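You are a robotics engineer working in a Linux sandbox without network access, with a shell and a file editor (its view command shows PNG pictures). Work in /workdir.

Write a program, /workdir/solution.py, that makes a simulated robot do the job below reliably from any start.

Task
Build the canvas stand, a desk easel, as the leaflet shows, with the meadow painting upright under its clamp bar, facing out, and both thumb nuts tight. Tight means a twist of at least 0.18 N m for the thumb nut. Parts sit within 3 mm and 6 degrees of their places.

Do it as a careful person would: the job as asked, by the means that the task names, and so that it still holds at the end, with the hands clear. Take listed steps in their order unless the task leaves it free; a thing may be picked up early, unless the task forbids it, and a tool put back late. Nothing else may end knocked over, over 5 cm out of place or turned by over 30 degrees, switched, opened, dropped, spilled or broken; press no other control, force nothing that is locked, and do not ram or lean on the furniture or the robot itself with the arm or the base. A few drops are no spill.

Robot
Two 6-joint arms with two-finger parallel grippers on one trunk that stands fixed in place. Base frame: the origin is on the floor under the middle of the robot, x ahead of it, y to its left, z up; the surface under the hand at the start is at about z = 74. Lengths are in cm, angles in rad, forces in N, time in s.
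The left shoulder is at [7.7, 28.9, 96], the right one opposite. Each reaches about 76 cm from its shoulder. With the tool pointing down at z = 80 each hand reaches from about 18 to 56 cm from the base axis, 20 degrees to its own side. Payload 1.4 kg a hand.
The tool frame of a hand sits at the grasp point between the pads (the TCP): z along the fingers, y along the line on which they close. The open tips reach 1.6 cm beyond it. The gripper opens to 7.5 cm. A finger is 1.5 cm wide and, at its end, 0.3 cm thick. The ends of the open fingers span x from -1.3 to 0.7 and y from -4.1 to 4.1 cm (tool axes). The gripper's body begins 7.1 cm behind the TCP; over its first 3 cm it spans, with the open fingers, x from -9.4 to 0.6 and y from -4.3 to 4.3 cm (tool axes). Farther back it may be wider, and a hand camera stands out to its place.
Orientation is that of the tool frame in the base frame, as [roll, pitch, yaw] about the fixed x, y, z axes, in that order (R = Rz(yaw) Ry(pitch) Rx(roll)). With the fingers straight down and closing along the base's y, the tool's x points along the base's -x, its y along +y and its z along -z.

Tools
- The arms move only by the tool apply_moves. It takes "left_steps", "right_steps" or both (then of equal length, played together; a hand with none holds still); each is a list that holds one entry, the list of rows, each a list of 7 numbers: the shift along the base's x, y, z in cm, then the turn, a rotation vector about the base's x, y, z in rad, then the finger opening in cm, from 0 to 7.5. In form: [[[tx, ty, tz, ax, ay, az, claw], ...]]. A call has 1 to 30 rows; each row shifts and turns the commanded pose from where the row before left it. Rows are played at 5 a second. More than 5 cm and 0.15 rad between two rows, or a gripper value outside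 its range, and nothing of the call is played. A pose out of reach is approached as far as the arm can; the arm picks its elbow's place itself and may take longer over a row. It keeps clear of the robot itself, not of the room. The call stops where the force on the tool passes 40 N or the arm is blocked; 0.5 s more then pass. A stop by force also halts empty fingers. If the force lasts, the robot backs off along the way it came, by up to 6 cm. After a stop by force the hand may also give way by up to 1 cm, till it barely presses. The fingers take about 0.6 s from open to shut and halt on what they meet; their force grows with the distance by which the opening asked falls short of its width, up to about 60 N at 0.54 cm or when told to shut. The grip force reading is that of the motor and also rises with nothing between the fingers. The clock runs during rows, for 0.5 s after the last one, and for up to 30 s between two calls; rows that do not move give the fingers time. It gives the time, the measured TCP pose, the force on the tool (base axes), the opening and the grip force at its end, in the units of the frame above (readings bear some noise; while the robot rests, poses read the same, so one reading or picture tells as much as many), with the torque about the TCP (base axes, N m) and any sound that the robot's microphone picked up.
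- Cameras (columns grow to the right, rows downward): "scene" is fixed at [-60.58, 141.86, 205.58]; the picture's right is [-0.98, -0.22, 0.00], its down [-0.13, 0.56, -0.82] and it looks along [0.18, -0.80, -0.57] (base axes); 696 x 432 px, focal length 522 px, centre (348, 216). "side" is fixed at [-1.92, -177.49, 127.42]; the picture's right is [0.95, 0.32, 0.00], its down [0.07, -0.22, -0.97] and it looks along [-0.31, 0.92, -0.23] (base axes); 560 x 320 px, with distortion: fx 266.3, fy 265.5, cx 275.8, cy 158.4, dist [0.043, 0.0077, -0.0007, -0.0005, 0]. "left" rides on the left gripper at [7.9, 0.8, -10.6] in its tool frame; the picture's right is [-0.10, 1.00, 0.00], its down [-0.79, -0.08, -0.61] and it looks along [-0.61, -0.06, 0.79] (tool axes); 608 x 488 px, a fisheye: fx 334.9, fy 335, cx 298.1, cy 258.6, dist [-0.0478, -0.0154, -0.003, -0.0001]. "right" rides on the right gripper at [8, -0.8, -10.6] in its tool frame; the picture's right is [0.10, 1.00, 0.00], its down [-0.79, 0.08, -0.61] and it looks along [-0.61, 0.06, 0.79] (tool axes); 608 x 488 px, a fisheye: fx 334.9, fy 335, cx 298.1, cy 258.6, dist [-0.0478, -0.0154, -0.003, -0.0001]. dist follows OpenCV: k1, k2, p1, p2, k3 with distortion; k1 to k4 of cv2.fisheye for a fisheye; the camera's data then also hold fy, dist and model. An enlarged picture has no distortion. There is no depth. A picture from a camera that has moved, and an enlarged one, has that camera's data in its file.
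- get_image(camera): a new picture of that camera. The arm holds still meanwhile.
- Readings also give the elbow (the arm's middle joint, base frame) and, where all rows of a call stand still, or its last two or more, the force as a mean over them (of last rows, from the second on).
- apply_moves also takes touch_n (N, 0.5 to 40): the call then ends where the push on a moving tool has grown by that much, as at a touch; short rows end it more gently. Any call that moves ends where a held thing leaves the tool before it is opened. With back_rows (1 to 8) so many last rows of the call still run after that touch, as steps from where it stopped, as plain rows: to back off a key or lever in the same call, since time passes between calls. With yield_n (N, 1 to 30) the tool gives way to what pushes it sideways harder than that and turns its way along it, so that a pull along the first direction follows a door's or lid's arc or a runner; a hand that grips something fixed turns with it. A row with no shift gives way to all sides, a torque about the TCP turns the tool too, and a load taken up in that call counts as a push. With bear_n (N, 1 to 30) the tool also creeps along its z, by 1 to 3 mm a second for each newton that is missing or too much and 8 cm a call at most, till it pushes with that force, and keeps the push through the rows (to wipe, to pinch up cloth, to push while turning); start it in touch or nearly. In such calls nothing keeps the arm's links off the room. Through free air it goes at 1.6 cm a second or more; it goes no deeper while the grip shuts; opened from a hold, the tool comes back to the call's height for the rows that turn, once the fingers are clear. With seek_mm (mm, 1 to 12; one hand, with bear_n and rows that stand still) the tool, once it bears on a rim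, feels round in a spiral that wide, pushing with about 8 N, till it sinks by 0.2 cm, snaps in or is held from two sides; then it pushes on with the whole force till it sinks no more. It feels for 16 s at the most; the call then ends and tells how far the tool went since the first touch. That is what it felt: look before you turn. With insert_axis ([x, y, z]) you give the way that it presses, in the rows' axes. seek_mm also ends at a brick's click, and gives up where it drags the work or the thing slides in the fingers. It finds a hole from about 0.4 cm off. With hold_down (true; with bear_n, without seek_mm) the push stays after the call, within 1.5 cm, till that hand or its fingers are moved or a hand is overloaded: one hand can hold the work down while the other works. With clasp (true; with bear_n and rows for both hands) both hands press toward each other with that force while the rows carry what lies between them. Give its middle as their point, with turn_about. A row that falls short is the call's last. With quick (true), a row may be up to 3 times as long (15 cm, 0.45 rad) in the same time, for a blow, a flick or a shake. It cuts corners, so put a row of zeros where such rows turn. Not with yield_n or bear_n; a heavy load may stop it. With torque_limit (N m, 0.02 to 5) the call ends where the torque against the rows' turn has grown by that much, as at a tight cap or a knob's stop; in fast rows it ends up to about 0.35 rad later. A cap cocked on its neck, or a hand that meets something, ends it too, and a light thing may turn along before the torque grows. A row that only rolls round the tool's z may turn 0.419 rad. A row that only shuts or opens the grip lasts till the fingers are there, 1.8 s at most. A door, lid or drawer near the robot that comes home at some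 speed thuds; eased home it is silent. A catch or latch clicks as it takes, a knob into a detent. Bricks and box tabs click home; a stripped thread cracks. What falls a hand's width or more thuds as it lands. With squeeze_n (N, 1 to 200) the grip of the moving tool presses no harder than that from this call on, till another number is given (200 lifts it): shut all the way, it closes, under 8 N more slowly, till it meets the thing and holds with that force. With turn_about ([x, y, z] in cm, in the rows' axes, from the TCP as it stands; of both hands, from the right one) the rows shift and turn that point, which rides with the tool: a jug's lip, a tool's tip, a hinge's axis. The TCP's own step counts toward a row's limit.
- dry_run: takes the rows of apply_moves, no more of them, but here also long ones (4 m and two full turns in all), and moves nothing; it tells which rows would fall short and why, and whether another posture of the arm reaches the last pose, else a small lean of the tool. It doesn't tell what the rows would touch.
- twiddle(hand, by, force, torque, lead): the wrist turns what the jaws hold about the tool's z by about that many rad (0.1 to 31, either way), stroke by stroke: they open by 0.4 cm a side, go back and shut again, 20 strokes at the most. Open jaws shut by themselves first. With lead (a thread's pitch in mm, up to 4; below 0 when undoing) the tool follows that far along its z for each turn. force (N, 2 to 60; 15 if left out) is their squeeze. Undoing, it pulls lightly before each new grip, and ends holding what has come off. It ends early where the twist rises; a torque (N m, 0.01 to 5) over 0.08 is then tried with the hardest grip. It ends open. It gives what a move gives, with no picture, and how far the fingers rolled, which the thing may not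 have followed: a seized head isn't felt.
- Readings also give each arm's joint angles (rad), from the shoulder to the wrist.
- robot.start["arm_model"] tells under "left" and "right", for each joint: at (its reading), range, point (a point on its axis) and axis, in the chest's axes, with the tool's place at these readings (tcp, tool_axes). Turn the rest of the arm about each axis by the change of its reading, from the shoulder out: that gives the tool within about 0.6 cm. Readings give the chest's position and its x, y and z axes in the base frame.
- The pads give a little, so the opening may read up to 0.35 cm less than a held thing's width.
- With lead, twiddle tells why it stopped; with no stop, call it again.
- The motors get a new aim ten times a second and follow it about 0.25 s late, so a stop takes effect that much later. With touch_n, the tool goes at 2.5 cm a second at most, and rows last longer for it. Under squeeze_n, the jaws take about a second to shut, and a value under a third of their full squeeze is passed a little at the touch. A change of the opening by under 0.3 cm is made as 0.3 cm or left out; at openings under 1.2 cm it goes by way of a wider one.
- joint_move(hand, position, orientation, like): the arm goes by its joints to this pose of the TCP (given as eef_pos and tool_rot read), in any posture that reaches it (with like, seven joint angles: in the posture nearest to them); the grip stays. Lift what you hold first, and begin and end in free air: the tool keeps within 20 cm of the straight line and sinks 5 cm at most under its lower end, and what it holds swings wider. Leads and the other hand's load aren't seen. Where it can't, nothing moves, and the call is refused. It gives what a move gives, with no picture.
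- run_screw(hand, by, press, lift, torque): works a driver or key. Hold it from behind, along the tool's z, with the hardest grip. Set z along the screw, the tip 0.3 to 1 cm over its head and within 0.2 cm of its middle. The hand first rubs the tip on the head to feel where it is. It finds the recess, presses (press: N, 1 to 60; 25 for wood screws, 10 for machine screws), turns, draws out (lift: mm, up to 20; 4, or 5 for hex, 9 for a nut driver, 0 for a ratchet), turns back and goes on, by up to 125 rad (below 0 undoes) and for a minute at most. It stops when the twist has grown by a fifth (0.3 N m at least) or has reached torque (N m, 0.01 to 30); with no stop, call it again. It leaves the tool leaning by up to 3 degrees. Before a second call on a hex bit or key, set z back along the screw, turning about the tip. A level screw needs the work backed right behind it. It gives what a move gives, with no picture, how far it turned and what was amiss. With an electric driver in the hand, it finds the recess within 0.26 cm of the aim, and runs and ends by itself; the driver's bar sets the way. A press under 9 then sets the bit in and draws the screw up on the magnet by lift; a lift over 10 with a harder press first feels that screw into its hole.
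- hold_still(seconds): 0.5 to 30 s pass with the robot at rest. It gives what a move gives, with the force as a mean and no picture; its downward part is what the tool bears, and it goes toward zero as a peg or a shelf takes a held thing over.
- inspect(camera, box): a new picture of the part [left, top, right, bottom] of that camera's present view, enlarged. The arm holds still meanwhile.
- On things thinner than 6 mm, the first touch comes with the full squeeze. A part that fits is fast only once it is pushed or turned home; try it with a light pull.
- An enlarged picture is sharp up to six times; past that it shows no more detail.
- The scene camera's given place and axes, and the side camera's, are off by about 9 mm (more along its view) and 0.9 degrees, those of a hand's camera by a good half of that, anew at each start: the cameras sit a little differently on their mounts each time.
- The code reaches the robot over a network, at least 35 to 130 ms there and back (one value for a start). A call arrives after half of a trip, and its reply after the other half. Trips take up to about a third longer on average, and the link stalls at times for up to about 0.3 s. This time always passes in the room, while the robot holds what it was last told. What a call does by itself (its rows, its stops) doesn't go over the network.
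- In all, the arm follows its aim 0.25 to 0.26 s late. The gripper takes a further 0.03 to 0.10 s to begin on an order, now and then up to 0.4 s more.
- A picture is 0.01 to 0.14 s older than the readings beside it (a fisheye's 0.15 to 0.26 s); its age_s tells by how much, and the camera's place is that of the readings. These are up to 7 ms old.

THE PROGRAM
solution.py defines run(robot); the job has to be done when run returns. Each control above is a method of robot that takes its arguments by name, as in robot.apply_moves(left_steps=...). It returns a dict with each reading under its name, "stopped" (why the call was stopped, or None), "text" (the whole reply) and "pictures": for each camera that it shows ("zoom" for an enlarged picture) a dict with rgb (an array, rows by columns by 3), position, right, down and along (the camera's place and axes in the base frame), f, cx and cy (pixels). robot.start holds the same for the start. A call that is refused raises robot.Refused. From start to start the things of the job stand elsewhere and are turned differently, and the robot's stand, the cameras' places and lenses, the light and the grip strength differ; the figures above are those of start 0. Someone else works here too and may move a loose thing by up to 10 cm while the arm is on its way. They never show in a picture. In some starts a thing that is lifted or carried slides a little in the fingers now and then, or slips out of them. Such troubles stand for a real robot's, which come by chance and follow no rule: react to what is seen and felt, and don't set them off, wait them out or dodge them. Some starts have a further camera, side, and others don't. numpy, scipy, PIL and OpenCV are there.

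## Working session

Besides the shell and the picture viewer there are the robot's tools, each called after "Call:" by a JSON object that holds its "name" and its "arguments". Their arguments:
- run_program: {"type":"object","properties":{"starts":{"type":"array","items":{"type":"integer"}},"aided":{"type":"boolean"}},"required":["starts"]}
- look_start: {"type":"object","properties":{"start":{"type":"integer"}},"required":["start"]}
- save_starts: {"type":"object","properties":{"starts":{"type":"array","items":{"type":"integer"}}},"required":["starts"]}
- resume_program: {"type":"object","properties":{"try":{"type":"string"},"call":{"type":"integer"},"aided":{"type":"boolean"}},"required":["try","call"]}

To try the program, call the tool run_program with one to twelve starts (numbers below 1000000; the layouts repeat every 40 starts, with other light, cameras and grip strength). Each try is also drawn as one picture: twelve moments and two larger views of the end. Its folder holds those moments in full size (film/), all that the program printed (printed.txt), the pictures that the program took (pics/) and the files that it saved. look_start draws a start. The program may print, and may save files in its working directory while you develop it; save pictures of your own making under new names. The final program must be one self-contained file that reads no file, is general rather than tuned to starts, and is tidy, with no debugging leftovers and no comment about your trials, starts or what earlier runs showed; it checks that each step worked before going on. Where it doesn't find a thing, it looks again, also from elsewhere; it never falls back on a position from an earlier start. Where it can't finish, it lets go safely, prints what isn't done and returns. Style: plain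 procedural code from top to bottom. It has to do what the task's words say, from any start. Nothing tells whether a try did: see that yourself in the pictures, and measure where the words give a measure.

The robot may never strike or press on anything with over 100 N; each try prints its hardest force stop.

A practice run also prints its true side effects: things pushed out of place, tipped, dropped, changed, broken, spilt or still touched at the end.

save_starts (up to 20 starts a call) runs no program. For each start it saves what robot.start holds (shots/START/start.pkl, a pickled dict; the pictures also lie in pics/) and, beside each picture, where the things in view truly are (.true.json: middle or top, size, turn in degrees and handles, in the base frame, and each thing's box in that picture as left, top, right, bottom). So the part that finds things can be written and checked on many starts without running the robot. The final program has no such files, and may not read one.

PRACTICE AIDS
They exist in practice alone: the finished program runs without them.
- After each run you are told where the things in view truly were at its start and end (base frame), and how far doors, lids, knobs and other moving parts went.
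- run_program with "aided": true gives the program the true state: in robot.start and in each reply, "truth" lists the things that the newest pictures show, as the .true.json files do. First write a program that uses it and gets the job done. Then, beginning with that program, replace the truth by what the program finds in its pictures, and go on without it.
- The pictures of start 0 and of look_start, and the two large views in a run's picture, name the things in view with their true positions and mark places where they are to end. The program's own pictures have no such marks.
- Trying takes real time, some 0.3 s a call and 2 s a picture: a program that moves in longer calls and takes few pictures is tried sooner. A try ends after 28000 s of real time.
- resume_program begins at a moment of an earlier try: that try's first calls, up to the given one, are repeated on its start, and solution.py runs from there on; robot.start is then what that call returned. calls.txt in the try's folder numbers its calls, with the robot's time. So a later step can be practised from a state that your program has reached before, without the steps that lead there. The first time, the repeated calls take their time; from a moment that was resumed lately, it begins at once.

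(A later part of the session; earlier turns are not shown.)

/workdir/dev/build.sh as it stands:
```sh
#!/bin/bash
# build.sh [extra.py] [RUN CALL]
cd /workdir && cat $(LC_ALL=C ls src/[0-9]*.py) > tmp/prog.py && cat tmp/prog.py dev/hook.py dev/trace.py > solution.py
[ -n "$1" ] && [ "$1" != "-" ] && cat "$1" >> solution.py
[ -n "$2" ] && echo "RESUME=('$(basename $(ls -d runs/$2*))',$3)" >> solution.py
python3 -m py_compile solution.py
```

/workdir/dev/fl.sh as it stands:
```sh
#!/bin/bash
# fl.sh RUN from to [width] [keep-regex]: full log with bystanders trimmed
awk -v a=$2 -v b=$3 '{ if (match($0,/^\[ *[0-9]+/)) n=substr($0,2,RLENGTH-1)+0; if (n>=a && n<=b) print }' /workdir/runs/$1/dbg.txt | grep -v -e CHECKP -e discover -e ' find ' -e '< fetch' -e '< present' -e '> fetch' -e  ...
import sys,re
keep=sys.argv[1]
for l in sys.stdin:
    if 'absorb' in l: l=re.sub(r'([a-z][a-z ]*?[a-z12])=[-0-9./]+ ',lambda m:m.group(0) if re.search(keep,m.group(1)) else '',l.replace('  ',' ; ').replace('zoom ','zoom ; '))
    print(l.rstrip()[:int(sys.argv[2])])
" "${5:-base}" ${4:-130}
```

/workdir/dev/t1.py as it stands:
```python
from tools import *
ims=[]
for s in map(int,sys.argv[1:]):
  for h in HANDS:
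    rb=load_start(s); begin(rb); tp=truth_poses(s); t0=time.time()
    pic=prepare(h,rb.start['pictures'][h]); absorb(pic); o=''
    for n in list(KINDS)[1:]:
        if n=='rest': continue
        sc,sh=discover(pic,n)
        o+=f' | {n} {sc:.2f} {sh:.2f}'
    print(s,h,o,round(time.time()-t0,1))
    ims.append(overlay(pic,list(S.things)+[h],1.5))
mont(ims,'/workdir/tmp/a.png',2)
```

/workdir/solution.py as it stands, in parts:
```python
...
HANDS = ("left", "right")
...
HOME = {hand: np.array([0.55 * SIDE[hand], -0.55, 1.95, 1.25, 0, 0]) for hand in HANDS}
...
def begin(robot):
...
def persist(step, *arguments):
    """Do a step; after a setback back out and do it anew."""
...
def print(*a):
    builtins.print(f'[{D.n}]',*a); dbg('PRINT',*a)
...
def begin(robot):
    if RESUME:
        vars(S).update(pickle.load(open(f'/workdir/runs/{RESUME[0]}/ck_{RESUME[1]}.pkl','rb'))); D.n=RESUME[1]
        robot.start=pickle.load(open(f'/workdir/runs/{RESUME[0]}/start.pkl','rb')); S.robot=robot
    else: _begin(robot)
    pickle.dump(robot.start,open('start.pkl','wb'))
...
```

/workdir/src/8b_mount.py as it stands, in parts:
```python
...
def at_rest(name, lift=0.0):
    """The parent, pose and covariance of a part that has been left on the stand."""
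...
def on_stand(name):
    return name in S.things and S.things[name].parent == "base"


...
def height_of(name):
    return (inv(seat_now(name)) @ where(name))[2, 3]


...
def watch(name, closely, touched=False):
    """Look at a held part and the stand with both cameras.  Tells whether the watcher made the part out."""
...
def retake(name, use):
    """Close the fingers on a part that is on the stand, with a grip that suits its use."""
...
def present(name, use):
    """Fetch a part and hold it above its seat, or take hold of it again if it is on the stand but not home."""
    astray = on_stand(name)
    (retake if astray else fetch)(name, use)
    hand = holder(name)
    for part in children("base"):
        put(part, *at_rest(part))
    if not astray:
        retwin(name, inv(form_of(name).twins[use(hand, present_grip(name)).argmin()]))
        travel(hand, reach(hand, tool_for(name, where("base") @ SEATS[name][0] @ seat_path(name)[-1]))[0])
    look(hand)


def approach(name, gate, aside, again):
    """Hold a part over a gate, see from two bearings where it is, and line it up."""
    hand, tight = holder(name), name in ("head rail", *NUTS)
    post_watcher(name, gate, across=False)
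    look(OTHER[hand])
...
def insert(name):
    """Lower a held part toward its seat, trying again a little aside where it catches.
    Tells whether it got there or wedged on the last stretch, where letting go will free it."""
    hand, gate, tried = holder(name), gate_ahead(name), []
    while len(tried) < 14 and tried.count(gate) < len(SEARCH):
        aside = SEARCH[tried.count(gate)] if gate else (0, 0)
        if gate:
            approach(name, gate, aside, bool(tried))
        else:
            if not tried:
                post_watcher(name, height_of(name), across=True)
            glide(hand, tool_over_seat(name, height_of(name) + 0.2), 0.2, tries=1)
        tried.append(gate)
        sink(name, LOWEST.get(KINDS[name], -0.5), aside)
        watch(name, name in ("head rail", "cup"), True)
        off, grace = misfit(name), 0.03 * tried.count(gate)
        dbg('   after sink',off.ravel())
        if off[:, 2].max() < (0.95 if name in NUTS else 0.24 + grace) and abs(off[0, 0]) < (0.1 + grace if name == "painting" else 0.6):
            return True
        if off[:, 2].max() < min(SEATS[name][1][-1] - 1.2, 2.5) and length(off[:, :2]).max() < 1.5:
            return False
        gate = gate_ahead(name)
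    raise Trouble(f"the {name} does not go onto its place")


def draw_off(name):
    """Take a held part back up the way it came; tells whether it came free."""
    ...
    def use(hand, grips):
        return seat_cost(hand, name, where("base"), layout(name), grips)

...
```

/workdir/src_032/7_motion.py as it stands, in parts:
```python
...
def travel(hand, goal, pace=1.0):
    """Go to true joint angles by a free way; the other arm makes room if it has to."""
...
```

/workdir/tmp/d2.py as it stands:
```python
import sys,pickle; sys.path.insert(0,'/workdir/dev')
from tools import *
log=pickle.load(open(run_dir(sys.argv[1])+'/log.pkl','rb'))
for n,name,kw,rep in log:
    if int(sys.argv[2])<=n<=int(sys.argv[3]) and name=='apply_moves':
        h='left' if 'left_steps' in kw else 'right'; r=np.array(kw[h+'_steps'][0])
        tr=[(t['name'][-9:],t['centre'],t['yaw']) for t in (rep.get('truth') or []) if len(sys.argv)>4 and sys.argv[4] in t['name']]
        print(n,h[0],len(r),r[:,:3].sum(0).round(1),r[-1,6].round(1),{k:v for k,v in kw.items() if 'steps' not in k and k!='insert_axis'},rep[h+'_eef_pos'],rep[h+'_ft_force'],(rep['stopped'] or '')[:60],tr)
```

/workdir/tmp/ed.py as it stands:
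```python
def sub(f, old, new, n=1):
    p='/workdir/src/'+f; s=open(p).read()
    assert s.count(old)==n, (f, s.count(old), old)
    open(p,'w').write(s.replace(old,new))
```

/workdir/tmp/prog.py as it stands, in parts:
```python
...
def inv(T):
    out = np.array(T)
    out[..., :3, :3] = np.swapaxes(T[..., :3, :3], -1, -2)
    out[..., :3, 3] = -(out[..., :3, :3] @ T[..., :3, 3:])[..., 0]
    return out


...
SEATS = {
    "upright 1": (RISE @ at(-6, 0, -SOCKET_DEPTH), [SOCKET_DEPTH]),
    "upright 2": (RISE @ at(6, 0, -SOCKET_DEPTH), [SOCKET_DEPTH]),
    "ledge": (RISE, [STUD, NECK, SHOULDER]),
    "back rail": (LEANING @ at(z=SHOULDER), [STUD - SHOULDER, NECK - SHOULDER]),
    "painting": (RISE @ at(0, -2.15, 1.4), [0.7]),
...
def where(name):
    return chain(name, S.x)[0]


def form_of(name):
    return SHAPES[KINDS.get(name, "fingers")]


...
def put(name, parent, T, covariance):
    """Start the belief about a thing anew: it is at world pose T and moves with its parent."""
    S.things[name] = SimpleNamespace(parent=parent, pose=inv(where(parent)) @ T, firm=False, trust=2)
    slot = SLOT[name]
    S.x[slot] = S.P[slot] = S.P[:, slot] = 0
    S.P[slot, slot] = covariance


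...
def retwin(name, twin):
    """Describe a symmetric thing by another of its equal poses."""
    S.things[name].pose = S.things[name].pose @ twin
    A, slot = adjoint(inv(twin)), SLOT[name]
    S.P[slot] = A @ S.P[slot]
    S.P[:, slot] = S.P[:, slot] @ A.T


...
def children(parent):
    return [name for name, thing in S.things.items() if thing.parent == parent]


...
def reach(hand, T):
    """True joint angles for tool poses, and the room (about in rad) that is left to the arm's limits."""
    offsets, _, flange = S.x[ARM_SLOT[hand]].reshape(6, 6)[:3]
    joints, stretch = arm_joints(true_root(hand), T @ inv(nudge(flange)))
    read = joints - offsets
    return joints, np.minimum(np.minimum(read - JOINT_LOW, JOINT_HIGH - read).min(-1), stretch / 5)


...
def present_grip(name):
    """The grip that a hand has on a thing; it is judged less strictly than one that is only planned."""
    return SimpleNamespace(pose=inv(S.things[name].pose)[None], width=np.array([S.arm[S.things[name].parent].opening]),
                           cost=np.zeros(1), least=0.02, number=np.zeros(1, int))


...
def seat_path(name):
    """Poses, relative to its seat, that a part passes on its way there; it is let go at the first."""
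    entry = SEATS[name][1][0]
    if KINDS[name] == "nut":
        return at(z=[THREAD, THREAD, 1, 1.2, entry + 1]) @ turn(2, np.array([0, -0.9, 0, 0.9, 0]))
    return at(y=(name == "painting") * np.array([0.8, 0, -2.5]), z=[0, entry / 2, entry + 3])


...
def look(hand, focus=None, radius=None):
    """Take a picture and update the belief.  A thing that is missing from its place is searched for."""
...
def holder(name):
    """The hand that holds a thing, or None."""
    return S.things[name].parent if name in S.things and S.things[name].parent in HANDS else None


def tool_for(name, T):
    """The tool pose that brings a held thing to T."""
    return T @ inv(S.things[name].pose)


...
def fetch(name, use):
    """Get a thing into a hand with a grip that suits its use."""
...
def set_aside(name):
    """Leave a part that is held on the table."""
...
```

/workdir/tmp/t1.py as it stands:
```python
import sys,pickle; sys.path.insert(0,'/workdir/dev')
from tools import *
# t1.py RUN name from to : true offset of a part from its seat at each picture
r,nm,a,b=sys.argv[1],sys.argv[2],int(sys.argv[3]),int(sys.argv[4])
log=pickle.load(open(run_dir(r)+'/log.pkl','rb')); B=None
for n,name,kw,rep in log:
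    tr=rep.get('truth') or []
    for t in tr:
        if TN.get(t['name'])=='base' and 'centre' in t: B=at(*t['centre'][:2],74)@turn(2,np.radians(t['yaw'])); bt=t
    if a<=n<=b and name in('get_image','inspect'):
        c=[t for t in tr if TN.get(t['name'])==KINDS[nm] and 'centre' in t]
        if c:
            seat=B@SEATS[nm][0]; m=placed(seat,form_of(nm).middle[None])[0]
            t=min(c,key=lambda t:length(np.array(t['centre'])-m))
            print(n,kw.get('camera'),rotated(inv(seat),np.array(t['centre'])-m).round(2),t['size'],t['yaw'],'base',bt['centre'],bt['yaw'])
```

```bash
cd /workdir && bash dev/fl.sh 033_start6 95 200 150 'PRINT|TROUBLE|take|put_down|drag|slid' | grep -v "absorb\|glide\|claw\|view" | head -40; echo; bash dev/fl.sh 033_start6 330 500 130 | grep -E "after sink|PRINT|TROUBLE|> take|> hand_over|> put_down|draw_off| sink " | head -90
```

```text
[  98  231.3] > let_go base table
[ 101  234.7] < let_go base table  5.1s
[ 101  234.7] < put_down base  27.2s
[ 101  234.7] > take left base 8
[ 109  250.3] STOPPED apply_moves stopped in row 4 (left hand): the held thing left the tool; the commanded pose is now the measured one
[ 110  251.3] < take left base 8 TROUBLE the base left the fingers
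[ 110  251.3] < place_base  TROUBLE the base left the fingers
[ 110  251.3] PRINT Setback: the base left the fingers.
[ 110  251.3] > place_base
[ 116  265.9] > clear_site
[ 116  265.9] < clear_site   1.2s
[ 116  265.9] > take left base 8
[ 127  285.6] < take left base 8  19.5s
[ 127  285.6] > put_down base
[ 133  300.0] > let_go base table
[ 136  303.3] < let_go base table  4.6s
[ 136  303.3] < put_down base  24.1s
[ 136  303.3] < place_base   71.0s
[ 136  303.3] > clear_site
[ 136  303.3] < clear_site   2.5s
[ 136  303.3] > mount upright 1
[ 136  303.3] > take right upright 1 212
[ 145  319.5] < take right upright 1 212  17.2s
[ 148  331.2] > post_watcher upright 1 3.6
[ 150  338.4] < post_watcher upright 1 3.6  7.0s
[ 154  341.0] > post_watcher upright 1 3.6
[ 156  347.0] < post_watcher upright 1 3.6  4.7s
[ 158  347.0]    line_up [-0.05  0.14  4.78]
[ 159  350.1]    line_up [0.02 0.07 4.44]
[ 160  351.0]    line_up [-0.02 -0.04  4.23]
[ 161  352.4]    sink 3.83 lag -0.1 push -0.1 [-0.14 -0.01  3.74] [-0.7, -0.8, 0.6]
[ 162  353.5]    sink 3.43 lag -0.11 push -0.8 [-0.11 -0.15  3.32] [1.0, 2.3, 0.1]
[ 163  354.7]    sink 3.03 lag 0.15 push 0.1 [-0.14 -0.18  3.18] [-0.6, -0.7, 0.8]
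[ 164  355.9]    sink 2.63 lag 0.16 push 0.1 [-0.09 -0.11  2.79] [-0.1, 0.3, 0.9]
[ 165  357.0]    sink 1.63 lag 0.13 push 1.9 [-0.17 -0.16  1.76] [-1.5, 0.0, 2.4]
[ 166  358.2]    sink 0.63 lag 0.37 push 3.0 [-0.2  -0.17  1.  ] [-2.6, -1.3, 3.4]
[ 167  359.3]    sink 0.23 lag 0.48 push 4.1 [-0.18 -0.28  0.71] [-3.7, -0.7, 4.3]
[ 168  360.5]    sink -0.17 lag 0.53 push 5.3 [-0.2  -0.25  0.36] [-5.2, -0.4, 5.2]
[ 171  361.4]    after sink [-0.04 -0.01  0.38]
[ 171  361.4] > let_go upright 1 base

[ 336  661.3]    sink 19.3 lag 0.09 push 1.6 [-0.13  0.17 19.41 -0.13  0.14 19.36] [-0.2, 0.5, 3.2]
[ 337  662.4]    sink 18.9 lag 0.05 push 0.9 [-0.08  0.08 18.98 -0.08  0.05 18.92] [0.7, -0.6, 2.7]
[ 338  663.6]    sink 18.5 lag -0.17 push 1.4 [-0.15  0.07 18.38 -0.15  0.03 18.29] [-0.3, 1.2, 3.0]
[ 339  664.8]    sink 17.45 lag -0.04 push 1.1 [-0.18  0.02 17.44 -0.18 -0.   17.38] [-0.7, 0.0, 2.6]
[ 340  665.9]    sink 17.05 lag 0.04 push 1.2 [-0.12  0.11 17.11 -0.12  0.1  17.06] [0.2, 0.4, 2.9]
[ 341  667.1]    sink 16.65 lag 0.39 push 5.4 [ 0.05  0.1  17.    0.05  0.14 17.08] [0.4, 1.0, 7.2]
[ 342  668.3]    sink 16.25 lag 0.73 push 6.3 [ 0.2   0.05 16.88  0.2   0.11 17.09] [-2.5, -2.0, 7.6]
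[ 345  669.2]    after sink [ 0.3   0.09 17.39  0.07  0.32 19.72]
[ 367  708.6]    sink 19.05 lag 0.31 push 1.3 [ 0.11 -0.26 19.33  0.11 -0.29 19.39] [0.5, 0.6, 1.0]
[ 368  709.7]    sink 18.65 lag 0.52 push 2.3 [ 0.34 -0.3  19.08  0.34 -0.33 19.27] [0.8, 1.1, 2.0]
[ 369  710.9]    sink 18.25 lag 0.82 push 3.0 [ 0.49 -0.27 18.95  0.49 -0.28 19.2 ] [-0.4, -1.3, 2.6]
[ 372  711.9]    after sink [ 0.61 -0.21 19.03  0.59 -0.67 19.54]
[ 389  739.6]    sink 19.51 lag -0.28 push -1.1 [ 0.04  0.01 19.27  0.04  0.02 19.19] [0.8, 0.9, 0.1]
[ 390  740.7]    sink 19.11 lag -0.2 push -0.4 [ 0.08 -0.02 18.94  0.08 -0.02 18.89] [1.2, 2.9, 0.8]
[ 391  741.9]    sink 18.71 lag -0.21 push -1.4 [ 0.04 -0.04 18.54  0.04 -0.06 18.47] [2.6, 3.7, 0.0]
[ 392  743.2]    sink 17.45 lag -0.12 push -0.5 [ 0.06 -0.07 17.35  0.06 -0.1  17.32] [0.6, 2.4, 0.6]
[ 393  744.4]    sink 17.05 lag 0.03 push -1.3 [ 0.08 -0.11 17.09  0.08 -0.15 17.07] [0.4, 1.0, -0.2]
[ 394  745.6]    sink 16.65 lag 0.09 push -0.6 [ 0.1  -0.06 16.75  0.1  -0.08 16.74] [0.6, 1.3, 0.5]
[ 395  746.8]    sink 16.25 lag 0.01 push -1.8 [ 0.08 -0.01 16.27  0.08 -0.05 16.26] [0.0, 1.1, -0.8]
[ 396  748.7]    sink 13.25 lag 0.06 push -0.5 [ 0.07 -0.01 13.31  0.07 -0.04 13.32] [-0.8, 0.5, 0.4]
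[ 397  750.8]    sink 10.25 lag 0.13 push -0.0 [ 0.26 -0.02 10.36  0.26 -0.06 10.39] [-0.8, 1.2, 0.9]
[ 398  752.2]    sink 8.75 lag 0.09 push -0.6 [ 0.09 -0.06  8.84  0.09 -0.1   8.84] [-1.0, 0.0, 0.3]
[ 399  753.3]    sink 8.35 lag 0.12 push -0.0 [ 0.13 -0.01  8.46  0.13 -0.05  8.48] [-0.9, -0.5, 0.9]
[ 400  754.5]    sink 7.95 lag 0.5 push 0.8 [ 0.3  -0.19  8.4   0.3  -0.25  8.51] [-3.1, -3.7, 1.4]
[ 401  755.7]    sink 7.55 lag 0.8 push 6.5 [ 0.44 -0.14  8.25  0.44 -0.15  8.45] [-1.9, -2.8, 7.4]
[ 404  756.6]    after sink [ 0.37  0.04  8.42  0.37 -0.08  8.67]
[ 420  779.7]    sink 8.47 lag 0.27 push 1.1 [-0.02 -0.11  8.74 -0.02 -0.13  8.75] [-1.2, 0.2, 0.4]
[ 421  780.8]    sink 8.07 lag 0.25 push 1.2 [-0.11 -0.11  8.32 -0.11 -0.12  8.31] [-0.7, 0.0, 0.6]
[ 422  782.0]    sink 7.67 lag 0.48 push 0.9 [-0.05 -0.1   8.14 -0.05 -0.12  8.15] [-0.1, 0.6, 0.4]
[ 426  784.7]    after sink [0.04 0.01 7.6  0.04 0.05 7.84]
[ 428  790.6]    sink 7.43 lag 0.28 push 4.6 [0.03 0.03 7.69 0.03 0.   7.74] [-0.5, -2.2, 4.9]
[ 429  791.7]    sink 6.67 lag 0.87 push 12.0 [0.03 0.06 7.48 0.03 0.05 7.6 ] [-1.6, -4.4, 12.3]
[ 432  792.7]    after sink [ 0.04 -0.02  7.65  0.04 -0.02  7.85]
[ 434  796.8]    sink 7.37 lag 0.33 push 3.4 [-0.01  0.03  7.7  -0.01  0.02  7.71] [-1.4, -4.1, 4.0]
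[ 438  799.2]    after sink [0.04 0.03 7.67 0.04 0.05 7.85]
[ 440  802.5]    sink 7.43 lag 0.23 push 2.0 [-0.01  0.07  7.68 -0.01  0.07  7.65] [-3.9, -7.5, 2.0]
[ 444  804.9]    after sink [-0.04 -0.    7.68 -0.04  0.04  7.78]
[ 446  808.7]    sink 7.4 lag 0.21 push 3.7 [-0.01  0.15  7.62 -0.01  0.17  7.59] [-0.4, -5.3, 6.9]
[ 450  811.1]    after sink [ 0.03 -0.    7.65  0.03  0.03  7.84]
[ 452  815.1]    sink 7.39 lag 0.28 push 5.3 [0.05 0.07 7.68 0.05 0.07 7.67] [-3.0, -8.9, 4.5]
[ 453  816.3]    sink 6.99 lag 0.67 push 10.3 [0.14 0.08 7.64 0.14 0.1  7.69] [-3.6, -7.5, 9.4]
[ 456  817.2]    after sink [ 0.03 -0.02  7.77  0.03  0.05  7.81]
[ 458  821.0]    sink 7.36 lag 0.39 push 4.4 [ 0.03 -0.    7.73  0.03  0.07  7.77] [-1.7, -4.6, 6.7]
[ 459  822.1]    sink 6.96 lag 0.7 push 8.3 [0.04 0.02 7.61 0.04 0.1  7.71] [-1.7, -8.2, 10.8]
[ 462  823.1]    after sink [ 0.05 -0.02  7.74  0.05  0.02  7.83]
[ 462  823.1] > draw_off ledge
[ 465  830.3] < draw_off ledge  13.9s
[ 465  830.3] > hand_over ledge
[ 478  854.7] < mount ledge TROUBLE the ledge does not go onto its place
[ 478  854.7] PRINT Setback: the ledge does not go onto its place.
[ 479  859.4] > hand_over ledge
```

```bash
cd /workdir && bash dev/fl.sh 033_start16 617 845 130 | grep -E "after sink|PRINT|TROUBLE|> take|> hand_over|> put_down|draw_off|> screw|> mount" | head -50; cat src/8c_screw.py
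```

```text
[ 617 1214.4] PRINT The nut 1 is tightened to about 0.31 N m.
[ 617 1214.4] > mount nut 2
[ 617 1214.4] > take left nut 2
[ 629 1239.3] > put_down nut 2
[ 641 1270.3] > take right nut 2 0
[ 680 1334.7]    after sink [-0.07 -0.02  0.63]
[ 683 1339.9] > screw nut 2
[ 845 1656.0] PRINT The nut 2 is tightened to about 0.37 N m.
[ 845 1656.0] > mount cup
[ 845 1656.0] > take left cup 44


# ------------------------------------------------------------------------------------ the thumb nuts

NUT_GRIP = at(z=1.1 + PAD[2]) @ turn(0, PI)
NUT_WIDTH = 2.6
LEAD = 0.1 / (2 * PI)  # how far a nut sinks for each rad
TIGHT = 0.3  # N m as read at the wrist; the task's 0.18 with room for the joints' friction


def round_nut(hand, name, angles):
    """Tool poses with the fingers round a nut, at angles about its stud."""
    place = where(name)[:3, 3]
    return aimed(place, seat_now(name)[:3, 2], S.arm[hand].root[:3, 3] - place) @ turn(2, angles) @ NUT_GRIP


def stroke_range(hand, name):
    """First and last angle of the longest stroke that a hand can give a nut."""
    angles = np.arange(2.2, -2.25, -0.1)
    poses = round_nut(hand, name, angles)
    stations = np.stack([poses @ at(z=height_of(name)), poses, poses @ at(z=-2.5)])
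    free = np.isfinite(path_cost(hand, stations, NUT_WIDTH + PLAY, layout(name, "head rail", *UPRIGHTS), 0.5))
    runs = np.split(angles, np.nonzero(~free)[0])
    longest = max(runs, key=len)[1:]
    return longest[[0, -1]] if len(longest) > 6 else np.zeros(2)


def swing(hand, name, angle, pace, **options):
    """Turn the hand about a nut's stud to an angle; turning clockwise, it takes the nut down the thread."""
    x = (inv(round_nut(hand, name, 0.0) @ inv(NUT_GRIP)) @ where(hand))[:2, 0]
    now = np.arctan2(x[1], x[0])
    angles = np.linspace(now, angle, int(abs(angle - now) / 0.1) + 2)
    drop = np.clip(LEAD * (now - angles), 0, max(height_of(name), 0))
    joints = reach(hand, round_nut(hand, name, angles) @ at(z=drop))[0]
    joints += np.linspace(1, 0, len(joints))[:, None] * (true_joints(hand) - joints[0])
    S.things[name].pose = S.things[name].pose @ at(z=-drop[-1])
    return follow(hand, joints[1:], pace, **options)


def tighten(hand, name, first):
    """Turn a nut on in small steps until the twist is high enough.  Returns the twist, or 0 if it stays loose."""
    twists = [0.0] * 5
    for angle in first - 0.05 * np.arange(1, 12):
        swing(hand, name, angle, 0.3)
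        twists.append(dot(np.array(S.reply[hand + "_wrist_torque"]), seat_now(name)[:3, 2]))
        if np.mean(twists[-2:]) > TIGHT or np.mean(twists[-5:]) > 0.85 * TIGHT:
            return max(twists)
    return 0


def screw(name):
    """Run a nut down its stud with a light grip, stroke by stroke, and tighten it with a firm one."""
    hand = max(HANDS, key=lambda hand: np.ptp(stroke_range(hand, name)))
    (first, last), firm = stroke_range(hand, name), False
    if first == last:
        raise Trouble(f"the {name} cannot be turned where it is")
    set_claw(hand, NUT_WIDTH + PLAY)
    travel(OTHER[hand], HOME[OTHER[hand]])
    travel(hand, reach(hand, round_nut(hand, name, first) @ at(z=-2.5))[0])
    for stroke in range(70):
        if stroke % 4 == 0 or firm:
            loosen(name, spread(0.01, (0.06, 0.06, 0.1)))
            look(hand)
        if apart(where(hand), round_nut(hand, name, first))[0] > 0.16:
            glide(hand, round_nut(hand, name, first), 0.3, tries=2)
        set_claw(hand, 0, 200 if firm else 12)
        if abs(S.arm[hand].opening - NUT_WIDTH) > 0.4:
            break
        twist = tighten(hand, name, first) if firm else 0
        firm = not firm and (swing(hand, name, last, 2, quick=True, torque_limit=0.15) or height_of(name) < 0.02)
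        set_claw(hand, NUT_WIDTH + PLAY)
        if twist:
            glide(hand, where(hand) @ at(z=-3), tries=1)
            watch_stand(hand)
            if height_of(name) > 0.4:
                raise Trouble(f"the {name} binds above the head rail")
            print(f"The {name} is tightened to about {twist:.2f} N m.")
            return
        swing(hand, name, first, 2.5, quick=True)
    set_claw(hand, NUT_WIDTH + PLAY)
    glide(hand, where(hand) @ at(z=-3), tries=1)
    raise Trouble(f"the {name} does not get tight")
```

```bash
cd /workdir && python3 - <<'E'
import sys; sys.path.insert(0,'tmp')
from ed import sub
sub('8b_mount.py','''    astray = on_stand(name)
    (retake if astray else fetch)(name, use)
    hand = holder(name)
    for part in children("base"):
        put(part, *at_rest(part))
    if not astray:
        retwin(name, inv(form_of(name).twins[use(hand, present_grip(name)).argmin()]))
        travel(hand, reach(hand, tool_for(name, where("base") @ SEATS[name][0] @ seat_path(name)[-1]))[0])
    look(hand)
''','''    astray = on_stand(name)
    if astray:
        retake(name, use)
    if astray and name == "cup":  # it is tilted in the fingers, which only the table puts right
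        draw_off(name)
        set_aside(name)
    if not (astray and holder(name)):
        fetch(name, use)
        hand = holder(name)
        retwin(name, inv(form_of(name).twins[use(hand, present_grip(name)).argmin()]))
        travel(hand, reach(hand, tool_for(name, where("base") @ SEATS[name][0] @ seat_path(name)[-1]))[0])
    for part in children("base"):
        put(part, *at_rest(part))
    look(holder(name))
''')
sub('8b_mount.py','''    while len(tried) < 14 and''','''    while len(tried) < (3 if name == "cup" else 14) and''')
sub('8b_mount.py','''        watch(name, name in ("head rail", "cup"), True)
''','''        if name == "cup" and height_of(name) < 0.15:  # the arm tells this better than a look at its mirroring wall
            return True
        watch(name, name in ("head rail", "cup"), True)
''')
E
cat dev/hook.py; ls runs/033_start2/ck_* | sed 's/.*ck_//' | sort -n | tr '\n' ' '; cat src/7_motion.py
```

```text
# =============================== DEV HOOK (never in the final program)
import pickle, time, os, copy, traceback, builtins
np.set_printoptions(precision=2, suppress=True, linewidth=200)
D = SimpleNamespace(n=0, log=[], truth=None, t0=time.time(), clock=0, pics=0)
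TN={'easel base':'base','easel upright':'upright','easel ledge':'ledge','back rail':'back rail','clamp bar':'clamp bar','head rail':'head rail','thumb nut':'nut','small brush cup':'cup','poppy meadow painting':'painting','canvas rest':'rest','leaflet':'leaflet'}
_f=open('dbg.txt','w')
def dbg(*a):
    builtins.print(f'[{D.n:4d} {D.clock:6.1f}]',*a,file=_f,flush=True)
def print(*a):
    builtins.print(f'[{D.n}]',*a); dbg('PRINT',*a)
class Proxy:
    def __init__(s,r): s.r=r; s.start=r.start; s.Refused=r.Refused
    def __getattr__(s,name):
        f=getattr(s.r,name)
        def call(**kw):
            if time.time()-D.t0>LIMIT: raise SystemError('dev time limit')
            rep=f(**kw); D.n+=1
            D.clock=rep.get('clock',D.clock)
            if rep.get('truth') is not None: D.truth=rep['truth']
            D.log.append((D.n,name,kw,{k:v for k,v in rep.items() if k!='pictures'}))
            if rep.get('stopped'): dbg('STOPPED',name,rep['stopped'])
            return rep
        return call
def snapshot():
    return copy.deepcopy({k:v for k,v in vars(S).items() if k not in('robot',)})
def overlay(pic,scale=1.5):
    im=cv2.resize(pic.lens['rgb'][:,:,::-1],None,fx=scale,fy=scale,interpolation=cv2.INTER_CUBIC)
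    sol=scenery(S.x) if S.things else None
    for n in list(S.things):
        e=find_edges(pic,n,S.x,2,sol)
        if e is None: continue
        u=project(pic.lens,placed(relative_chain(pic,n,S.x)[0],e.points))
        good=(np.abs(e.offset)<1.3)*e.weight*np.clip(e.agree/0.15,0,1)/np.where(e.rim,1,.4)
        for p,g,r in zip((u+.5)*scale-.5,good,e.rim):
            cv2.circle(im,(int(p[0]*16),int(p[1]*16)),int(13*scale**.5),((255,0,255) if r else (255,255,0)) if g>.5 else (0,0,255),-1,cv2.LINE_AA,4)
    return im[::-1,::-1].copy()
def box_centre(n):
    p=placed(where(n),form_of(n).skin); return (p.min(0)+p.max(0))/2
def compare(names=None):
    if not D.truth: return ''
    th=D.truth['things'] if isinstance(D.truth,dict) else D.truth
    out=[]
    for n in (names or S.things):
        c=[t for t in th if TN.get(t['name'])==KINDS[n] and 'centre' in t]
        if c and n in S.things:
            d=min((middle_of(n)-np.array(t['centre']) for t in c),key=length)
            out.append(f'{n}:({d[0]:.1f},{d[1]:.1f},{d[2]:.1f})')
    return ' '.join(out)
_absorb=absorb
def absorb(pic,*a,**k):
    t=time.time()
    os.makedirs('st',exist_ok=True)
    pickle.dump((pic.hand,pic.lens,{k_:v for k_,v in snapshot().items() if k_ not in('floor','grey_votes','reply')},a,k),open(f'st/{D.n:04d}.pkl','wb'))
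    before={n:relative_chain(pic,n,S.x)[0] for n in S.things}
    sh=_absorb(pic,*a,**k)
    mv={n:length((relative_chain(pic,n,S.x)[0]@at(*form_of(n).middle)-before[n]@at(*form_of(n).middle))[:3,3]) for n in sh if n in S.things}
    dbg('absorb',pic.hand,'zoom' if pic.lens.get('model')!='fisheye' else '',' '.join(f'{n}={v:.2f}'+(f'/{mv[n]:.2f}' if n in mv else '') for n,v in sh.items()),f'{time.time()-t:.1f}s')
    os.makedirs('ov',exist_ok=True); cv2.imwrite(f'ov/{D.n:04d}.jpg',overlay(pic),[1,85])
    return sh
_discover=discover
def discover(pic,name,*a,**k):
    r=_discover(pic,name,*a,**k); dbg('  discover',name,r,np.round(where(name)[2,:3]) if r else '',compare([name]) if name in S.things else '')
    if name in S.things: cv2.imwrite(f'ov/{D.n:04d}.jpg',overlay(pic),[1,85])
    return r
def checkpoint(tag):
    dbg('CHECKPOINT',tag,compare()); pickle.dump(snapshot(),open(f'ck_{D.n}.pkl','wb'))
def traced(name,ck=False):
    f=globals().get(name)
    if f is None: return
    def g(*a,**k):
        t=time.time(); args=' '.join(str(v) for v in a if isinstance(v,(str,int,float)))
        if ck: checkpoint(name+' '+args)
        dbg('>',name,args)
        try: r=f(*a,**k)
        except Trouble as e:
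            dbg('<',name,args,'TROUBLE',e); raise
        dbg('<',name,args,r if isinstance(r,(str,float,bool,int)) else '',f'{time.time()-t:.1f}s'); return r
    globals()[name]=g
_begin=begin
def begin(robot):
    if RESUME:
        vars(S).update(pickle.load(open(f'/workdir/runs/{RESUME[0]}/ck_{RESUME[1]}.pkl','rb'))); D.n=RESUME[1]
        robot.start=pickle.load(open(f'/workdir/runs/{RESUME[0]}/start.pkl','rb')); S.robot=robot
    else: _begin(robot)
    pickle.dump(robot.start,open('start.pkl','wb'))
_run=run
def run(robot):
    try: _run(Proxy(robot))
    except Exception:
        dbg(traceback.format_exc()); raise
    finally:
        checkpoint('end'); pickle.dump(D.log,open('log.pkl','wb')); builtins.print('calls',D.n,'clock',D.clock,'real',round(time.time()-D.t0))
RESUME=None
LIMIT=4500
0.pkl 32.pkl 43.pkl 52.pkl 65.pkl 75.pkl 86.pkl 95.pkl 108.pkl 153.pkl 166.pkl 208.pkl 283.pkl 295.pkl 370.pkl 426.pkl 471.pkl 520.pkl 558.pkl 627.pkl 639.pkl 648.pkl 687.pkl 758.pkl 891.pkl 986.pkl 1154.pkl 1164.pkl 1168.pkl 1246.pkl 1322.pkl 1388.pkl # ------------------------------------------------------------------------------------ moving and looking

def note(reply):
    S.reply = reply
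    for hand in HANDS:
        if hand + "_joint angles" in reply:
            note_joints(hand, read_joints(reply, hand))
            S.arm[hand].opening = reply[hand + "_grip_width"]
    return reply


def check_holds():
    for hand in HANDS:
        for name in children(hand):
            if S.arm[hand].opening < S.arm[hand].hold - 0.6:
                forget(name)
                raise Trouble(f"the {name} left the fingers")


def play(hand, steps, **options):
    """Play rows of shift and turn.  Returns why they were cut short, or None."""
    rows = [[float(v) for v in (*step, S.arm[hand].claw)] for step in steps]
    for first in range(0, len(rows), 30):
        reply = note(S.robot.apply_moves(**{hand + "_steps": [rows[first:first + 30]]}, **options))
        stopped = reply["stopped"] or ("the arm touched something" if "leant on" in reply["text"] else None)
        if stopped and children(hand):
            note(S.robot.hold_still(seconds=0.5))
        check_holds()
        if stopped:
            return stopped
    return None


def follow(hand, path, pace=1.0, **options):
    """Move through true joint waypoints, counted from where the arm is; pace 1 is 3 cm a row."""
    arm, path = S.arm[hand], np.vstack([true_joints(hand), path])
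    way = np.vstack([np.linspace(a, b, int(np.abs(b - a).max() / 0.01) + 2) for a, b in zip(path, path[1:])])
    way += arm.joints - path[0]
    poses = arm_frames(arm.root, way)[-1]
    far, angle = apart(poses[:-1], poses[1:])
    swings = np.abs(np.diff(way, axis=0))
    swings[:, 2] *= np.interp(way[1:, 2], (0.8, 1.4), (3, 1))  # a stretched elbow follows late
    effort = np.r_[0, np.cumsum(np.maximum.reduce([far / 3, angle / 0.1, swings.max(1) / 0.12]))]
    count = int(effort[-1] / pace) + 1
    speeds = np.r_[0.4, 0.7, np.ones(count - 1), 0.6, 0.3] if count > 3 else np.ones(count)
    marks = np.r_[0, np.cumsum(speeds)] / speeds.sum() * effort[-1]
    poses = arm_frames(arm.root, np.stack([np.interp(marks, effort, angles) for angles in way.T], 1))[-1]
    steps = np.hstack([np.diff(poses[:, :3, 3], axis=0), step_of(poses[1:] @ inv(poses[:-1]))[:, :3]])
    return play(hand, np.vstack([steps, np.zeros((1 + (count > 3), 6))]), **options)


def straight(hand, goal, pace=0.5, start=None, **options):
    """One straight move of the tool toward a true pose, reckoned from where it is or from a given start."""
    start = where(hand) if start is None else start
    far, angle = apart(start, goal)
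    joints, room = reach(hand, between(start, goal, np.linspace(0, 1, int(max(far, 20 * angle)) + 2)))
    if room.min() < min(room[0], 0) - 0.06:
        raise Trouble(f"the {hand} hand cannot reach there")
    return follow(hand, joints[1:] - joints[0] + true_joints(hand), pace, **options)


def glide(hand, goal, pace=0.5, within=0.15, tries=3, tip=ZERO):
    """Move straight to a pose and trim what the soft joints leave over; tip is the point that counts."""
    for _ in range(tries):
        stopped = straight(hand, goal, pace)
        far, angle = apart(where(hand) @ at(*tip), goal @ at(*tip))
        if stopped:
            raise Trouble(f"the {hand} hand was stopped: {stopped}")
        if far < within and angle < 0.003 + within / 12:
            break
    return far


def travel(hand, goal, pace=1.0):
    """Go to true joint angles by a free way; the other arm makes room if it has to."""
    other = OTHER[hand]
    for attempt in range(4):
        blocked = mutual_gap(hand, np.linspace(true_joints(hand), goal, 12), true_joints(other)).min() < 5
        crossed = SIDE[hand] * (true_frames(hand, goal)[-1] - where(other))[1, 3] < 0
        if (blocked or crossed or attempt) and not children(other) and np.abs(true_joints(other) - HOME[other]).max() > 0.2:
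            way = route(other, HOME[other])
            if way is not None:
                follow(other, way, 1.3)
        way = route(hand, goal, 2.5 if attempt < 2 else 1.2)
        if way is not None:
            stopped = follow(hand, way, pace if children(hand) else 1.3)
            for name in children(hand):
                loosen(name, slack(name) / 4)
            if np.abs(true_joints(hand) - goal).max() < 0.12:
                return
            if stopped:
                raise Trouble(f"the {hand} hand was stopped: {stopped}")
    raise Trouble(f"no free way was found for the {hand} hand")


def set_claw(hand, opening, squeeze=200):
    S.arm[hand].claw = float(np.clip(opening, 0, 7.5))
    play(hand, np.zeros((1, 6)), squeeze_n=squeeze)


def snap(hand, focus=None, radius=None):
    """A picture from a hand's camera; with a focus, an enlarged one of the ball round that point."""
    if focus is None:
        return prepare(hand, S.robot.get_image(camera=hand)["pictures"][hand])
    lens, seen = S.robot.start["pictures"][hand], placed(inv(camera_chain(hand, S.x)[0]), focus[None])[0]
    half = int(np.clip(lens["f"] * radius / length(seen), 50, 200))
    u, v = np.clip(project(lens, seen), half, np.array(lens["rgb"].shape[1::-1]) - half - 1).astype(int).tolist()
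    return prepare(hand, S.robot.inspect(camera=hand, box=[u - half, v - half, u + half, v + half])["pictures"]["zoom"])


def chart_table(pic):
    """Add what a picture shows of the table top to its map."""
    seen = placed(inv(camera_chain(pic.hand, S.x)[0]), S.floor)
    spots = cell(pic, project(pic.lens, seen))
    shown = (pic.cover[spots] > 100) & (seen[:, 2] > 0) & ~claimed(pic, S.things)[spots]
    S.grey_votes += shown * (pic.odds[0][spots] - 0.6)


def table_margin(points):
    """How far points lie inside the table's outline."""
    top = cv2.morphologyEx((S.grey_votes > 0.1).reshape(MAP_CELLS).astype(np.uint8), cv2.MORPH_OPEN, np.ones((5, 5)))
    patch = cv2.connectedComponents(top)[1].ravel()
    inside = S.floor[np.isin(patch, patch[(patch > 0) & (np.abs(S.floor[:, :2] - (50, 0)) < (12, 45)).all(1)]), :2]
    corners = cv2.convexHull(inside.astype(np.float32))[:, 0]
    inward = unit(np.roll(corners, -1, 0) - corners)[:, ::-1] * (-1, 1)
    return (points[..., :2] @ inward.T - dot(corners, inward)).min(-1)


MAP_CELLS = (85, 151)
```

```bash
cd /workdir && ls dev; cat dev/trace.py; for f in dev/x*.py dev/resume*.py; do echo "## $f"; cat $f; done 2>/dev/null | head -60
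```

```text
base.py
build.sh
bundle.py
c1.py
c2.py
crop.py
cropov.py
f1.py
f2.py
fin.py
fl.sh
hook.py
kin.py
lg.sh
m1.py
m2.py
m3.py
m4.py
m5.py
m6.py
mkck.py
mont.py
old_probe.py
ov.py
replay.py
simall.sh
simplan.py
surv.py
survall.sh
t1.py
t2.py
t3.py
t4.py
tools.py
trace.py
truth.py
vis0.py
x_collect.py
x_drag.py
for _n in ('survey','place_base','clear_site','present','take','hand_over','put_down','mount','drag','screw'): traced(_n,True)
for _n in ('choose_site','fetch','find','view','post_watcher','next_move','let_go','confirm','tighten'): traced(_n)
_glide=glide
def glide(hand,goal,*a,**k):
    n=D.n; r=_glide(hand,goal,*a,**k); e=step_of(inv(goal)@where(hand))
    dbg(f'  glide {hand} calls {D.n-n} err',(where(hand)-goal)[:3,3],np.degrees(e[:3]),'F',S.reply[hand+'_ft_force']); return r
_set_claw=set_claw
def set_claw(hand,o,*a):
    _set_claw(hand,o,*a); dbg(f'  claw {hand} {o:.2f} ->',S.arm[hand].opening,S.reply[hand+'_grasp_force'])
_is_home=is_home
def is_home(name):
    r=_is_home(name); dbg('   is_home',name,r,misfit(name).ravel(),'rot',np.degrees(step_of(inv(seat_now(name))@where(name))[:3]),compare([name,'base'])); return r
for _n in ('retake','lean_back','draw_off'): traced(_n)
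## dev/x_collect.py
def _run(robot):
    begin(robot); shots=[]
    def look(hand):
        rep=S.robot.get_image(camera=hand)
        shots.append((hand,rep['pictures'][hand],{h:(S.arm[h].joints,S.arm[h].opening) for h in HANDS},rep.get('truth')))
    globals()['look']=look
    survey()
    pickle.dump(shots,open('shots.pkl','wb'))
## dev/x_drag.py

def _run(robot):
    begin(robot); survey()
    for name in ['base']+loose_parts():
        for _ in range(4):
            find(name)
            if not remote(name): break
            cost,*plan=plan_drag(name); dbg('PLAN',name,cost,*( [plan[0],plan[1][:3,3],-plan[1][2,:3],plan[2][:3,3],middle_of(name)] if plan else []))
            if not plan: break
            try: drag(name,*plan)
            except Trouble as e: print(e); back_out()
## dev/resume*.py
```

```bash
cd /workdir && cat > dev/x_go.py <<'E'

def _run(robot):
    begin(robot)
    todo=list(SEATS)[list(SEATS).index(FROM):]
    try:
        for name in todo: persist(build,name)
    except Trouble as t: print('Giving up',t)
    for hand in HANDS: travel(hand,HOME[hand])
E
(cat dev/x_go.py; echo "FROM='cup'") > tmp/x.py; bash dev/build.sh tmp/x.py 033_start2 891; tail -3 solution.py; sed -n 890,893p runs/033_start2/calls.txt | cut -c1-150
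```

```text
    for hand in HANDS: travel(hand,HOME[hand])
FROM='cup'
RESUME=('033_start2',891)
890 1770.2 s apply_moves
891 1770.3 s get_image
892 1772.2 s apply_moves
893 1777.6 s apply_moves
```

Call:
{"name": "resume_program", "arguments": {"try": "033_start2", "call": 891, "aided": true}}

```text
start 2: the program ran to its end; ended at 3081 s after 549 calls; force stops 0; side effects: ez cup broken; picture: runs/034_start2/film.png
truly, at the start (base frame, cm): easel base middle [55.3, -7.8, 77.2], turned -90.0 degrees; easel upright middle [52.0, 7.3, 74.6], turned -93.0 degrees; easel upright middle [50.5, 11.8, 74.6], turned -89.0 degrees; easel ledge middle [45.6, 24.6, 75.0], turned -153.0 degrees; back rail middle [51.1, -54.8, 74.9], turned 165.0 degrees; clamp bar middle [55.5, -34.5, 75.0], turned 3.0 degrees; head rail middle [50.4, -28.2, 74.6], turned 3.0 degrees; poppy meadow painting middle [76.7, -26.1, 81.3], turned -90.0 degrees; small brush cup middle [39.6, 36.8, 76.1], turned 67.0 degrees; thumb nut middle [65.8, -22.3, 74.7], turned -160.0 degrees; thumb nut middle [42.1, -18.4, 74.7], turned -167.0 degrees
truly, at the end (base frame, cm): easel base middle [46.1, -12.2, 77.2], turned 113.0 degrees; easel upright middle [44.4, -19.4, 88.0], turned 113.0 degrees; easel upright middle [39.6, -8.5, 88.0], turned -67.0 degrees; easel ledge middle [44.5, -12.9, 81.5], turned 113.0 degrees; back rail middle [41.7, -14.1, 89.3], turned -67.0 degrees; clamp bar middle [41.8, -14.1, 94.9], turned 113.0 degrees; head rail middle [40.0, -14.7, 97.6], turned -67.0 degrees; poppy meadow painting middle [43.9, -13.0, 88.4], turned 113.0 degrees; small brush cup middle [-140.0, 529.5, -5998.0], turned 15.0 degrees; thumb nut middle [37.5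, -9.4, 98.9], turned 12.0 degrees; thumb nut middle [42.2, -20.4, 98.9], turned 74.0 degrees
[994] Setback: the cup was not found.
[1069] Setback: the cup was not found.
[1147] Setback: the cup was not found.
[1218] Setback: the cup was not found.
[1294] Setback: the cup was not found.
[1370] Setback: the cup was not found.
[1438] Setback: the cup was not found.
[1438] Giving up there were too many setbacks
calls 1440 clock 3081.1 real 2815
```

```bash
cd /workdir; bash dev/fl.sh 034_start2 891 925 200 | head -60; python3 tmp/t1.py 034_start2 cup 891 925 | cut -c1-60; python3 tmp/d2.py 034_start2 903 912 | cut -c1-250 | head -30
```

```text
[ 891    0.0] > confirm cup
[ 891    0.0] > view 20
[ 892 1771.1]   claw right 7.50 -> 7.49 0.1
[ 894 1775.3] absorb right ; base=0.74/0.17 0.8s
[ 894 1775.3] < view 20  4.9s
[ 894 1775.3] > view 20
[ 895 1777.2]   claw right 7.50 -> 7.49 0.1
[ 897 1780.6] absorb right ; base=0.85/0.09 1.1s
[ 897 1780.6] < view 20  4.6s
[ 897 1780.6] > view 20
[ 898 1782.8]   claw right 7.50 -> 7.49 0.0
[ 900 1786.5] absorb right ; base=0.77/0.17 0.4s
[ 900 1786.5] < view 20  4.0s
[ 900 1786.5]    is_home cup False [-0.15 -0.05 -0.03] rot [ 1.8   7.27 -2.2 ] cup:(-0.3,0.2,-0.1) base:(-0.5,0.3,0.1)
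[ 900 1786.5] < confirm cup  13.5s
[ 900 1786.5] > mount cup
[ 900 1786.5] > retake cup
[ 901 1788.4]   claw left 5.50 -> 5.49 0.1
[ 904 1799.0] absorb left ; base=0.74/0.12 0.6s
[ 907 1804.2]   glide left calls 3 err [ 0.1   0.09 -0.03] [-0.13  0.17 -0.18] F [-1.5, 0.7, 0.0]
[ 908 1804.2] absorb left ; base=0.71/0.10 0.4s
[ 911 1808.0]   glide left calls 3 err [-0.13 -0.13 -0.09] [0.11 0.03 0.11] F [1.9, 0.2, 0.8]
[ 912 1810.0]   claw left 0.00 -> 3.63 11.1
[ 912 1810.0] < retake cup  13.8s
[ 912 1810.0] > draw_off cup
[ 913 1811.4]   glide left calls 1 err [-0.03 -0.   -0.1 ] [ 0.1   0.12 -0.16] F [0.7, -0.8, -1.9]
[ 914 1811.4] absorb right ; base=0.80/0.11 0.7s
[ 915 1811.4] absorb left ; base=0.74/0.15 0.9s
[ 915 1811.4] < draw_off cup  5.4s
[ 915 1811.4] > put_down cup
[ 917 1824.6] absorb left ; 0.5s
[ 919 1828.9]   glide left calls 2 err [0.16 0.1  0.08] [-0.21 -0.11  0.01] F [0.8, -0.3, 1.2]
[ 920 1828.9] absorb left ; 0.2s
[ 921 1830.8]   glide left calls 1 err [0.02 0.   0.11] [-0.16 -0.23  0.11] F [1.0, -0.1, 1.3]
[ 921 1830.8] > let_go cup table
[ 922 1831.8]   claw left 4.93 -> 4.92 0.0
[ 923 1834.3]   glide left calls 1 err [ 0.15  0.14 -0.09] [-0.28 -0.5  -0.37] F [2.1, 1.3, -1.5]
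[ 924 1834.3] absorb left ; 0.9s
[ 924 1834.3] < let_go cup table  4.8s
[ 924 1834.3] < put_down cup  18.4s
[ 924 1834.3] > view 16.399330196915653
[ 925 1838.2]   claw left 7.50 -> 7.5 0.1
894 right [0.2  0.02 0.25] [3.7, 3.7, 4.2] -82.0 base [46.1,
897 right [0.2  0.02 0.25] [3.7, 3.7, 4.2] -82.0 base [46.1,
900 right [0.2  0.02 0.25] [3.7, 3.7, 4.2] -82.0 base [46.1,
904 left [0.2  0.02 0.25] [3.7, 3.7, 4.2] -82.0 base [46.1, 
908 left [0.2  0.02 0.25] [3.7, 3.7, 4.2] -82.0 base [46.1, 
914 right [0.11 0.06 2.55] [3.7, 3.7, 4.2] -82.0 base [46.1,
915 left [0.11 0.06 2.65] [3.7, 3.7, 4.2] -82.0 base [46.1, 
917 left [ 50.53 -26.77   2.25] [3.7, 3.7, 4.2] 14.0 base [4
920 left [ 50.8  -27.43  -1.15] [3.7, 3.7, 4.2] 15.0 base [4
924 left [  563.85   -34.67 -6076.25] [3.7, 3.7, 4.2] 15.0 b
903 l 23 [-3.2 -1.7 -3.4] 5.5 {} [48.05, 0.56, 83.71] [-0.3, -1.1, 0.3]  []
905 l 9 [-0.  -2.3 -4. ] 5.5 {} [47.8, -1.91, 79.58] [-2.0, 1.9, 0.6]  []
906 l 2 [0.3 0.1 0.3] 5.5 {} [48.17, -1.96, 79.92] [-3.2, 0.4, 0.1]  []
907 l 2 [-0.1  0.2 -0.1] 5.5 {} [48.13, -1.77, 79.8] [-1.5, 0.7, 0.0]  []
909 l 2 [-0.1 -0.5 -0.7] 5.5 {} [47.89, -2.09, 79.09] [-1.6, 1.1, 0.6]  []
910 l 2 [ 0.1 -0.1 -0. ] 5.5 {} [48.1, -2.14, 78.98] [0.4, 0.6, 1.0]  []
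911 l 2 [-0.1 -0.1  0.1] 5.5 {} [48.02, -2.3, 79.03] [1.9, 0.2, 0.8]  []
912 l 1 [0. 0. 0.] 0.0 {'squeeze_n': 15} [47.97, -2.29, 79.01] [0.2, 0.6, -0.5]  []
```

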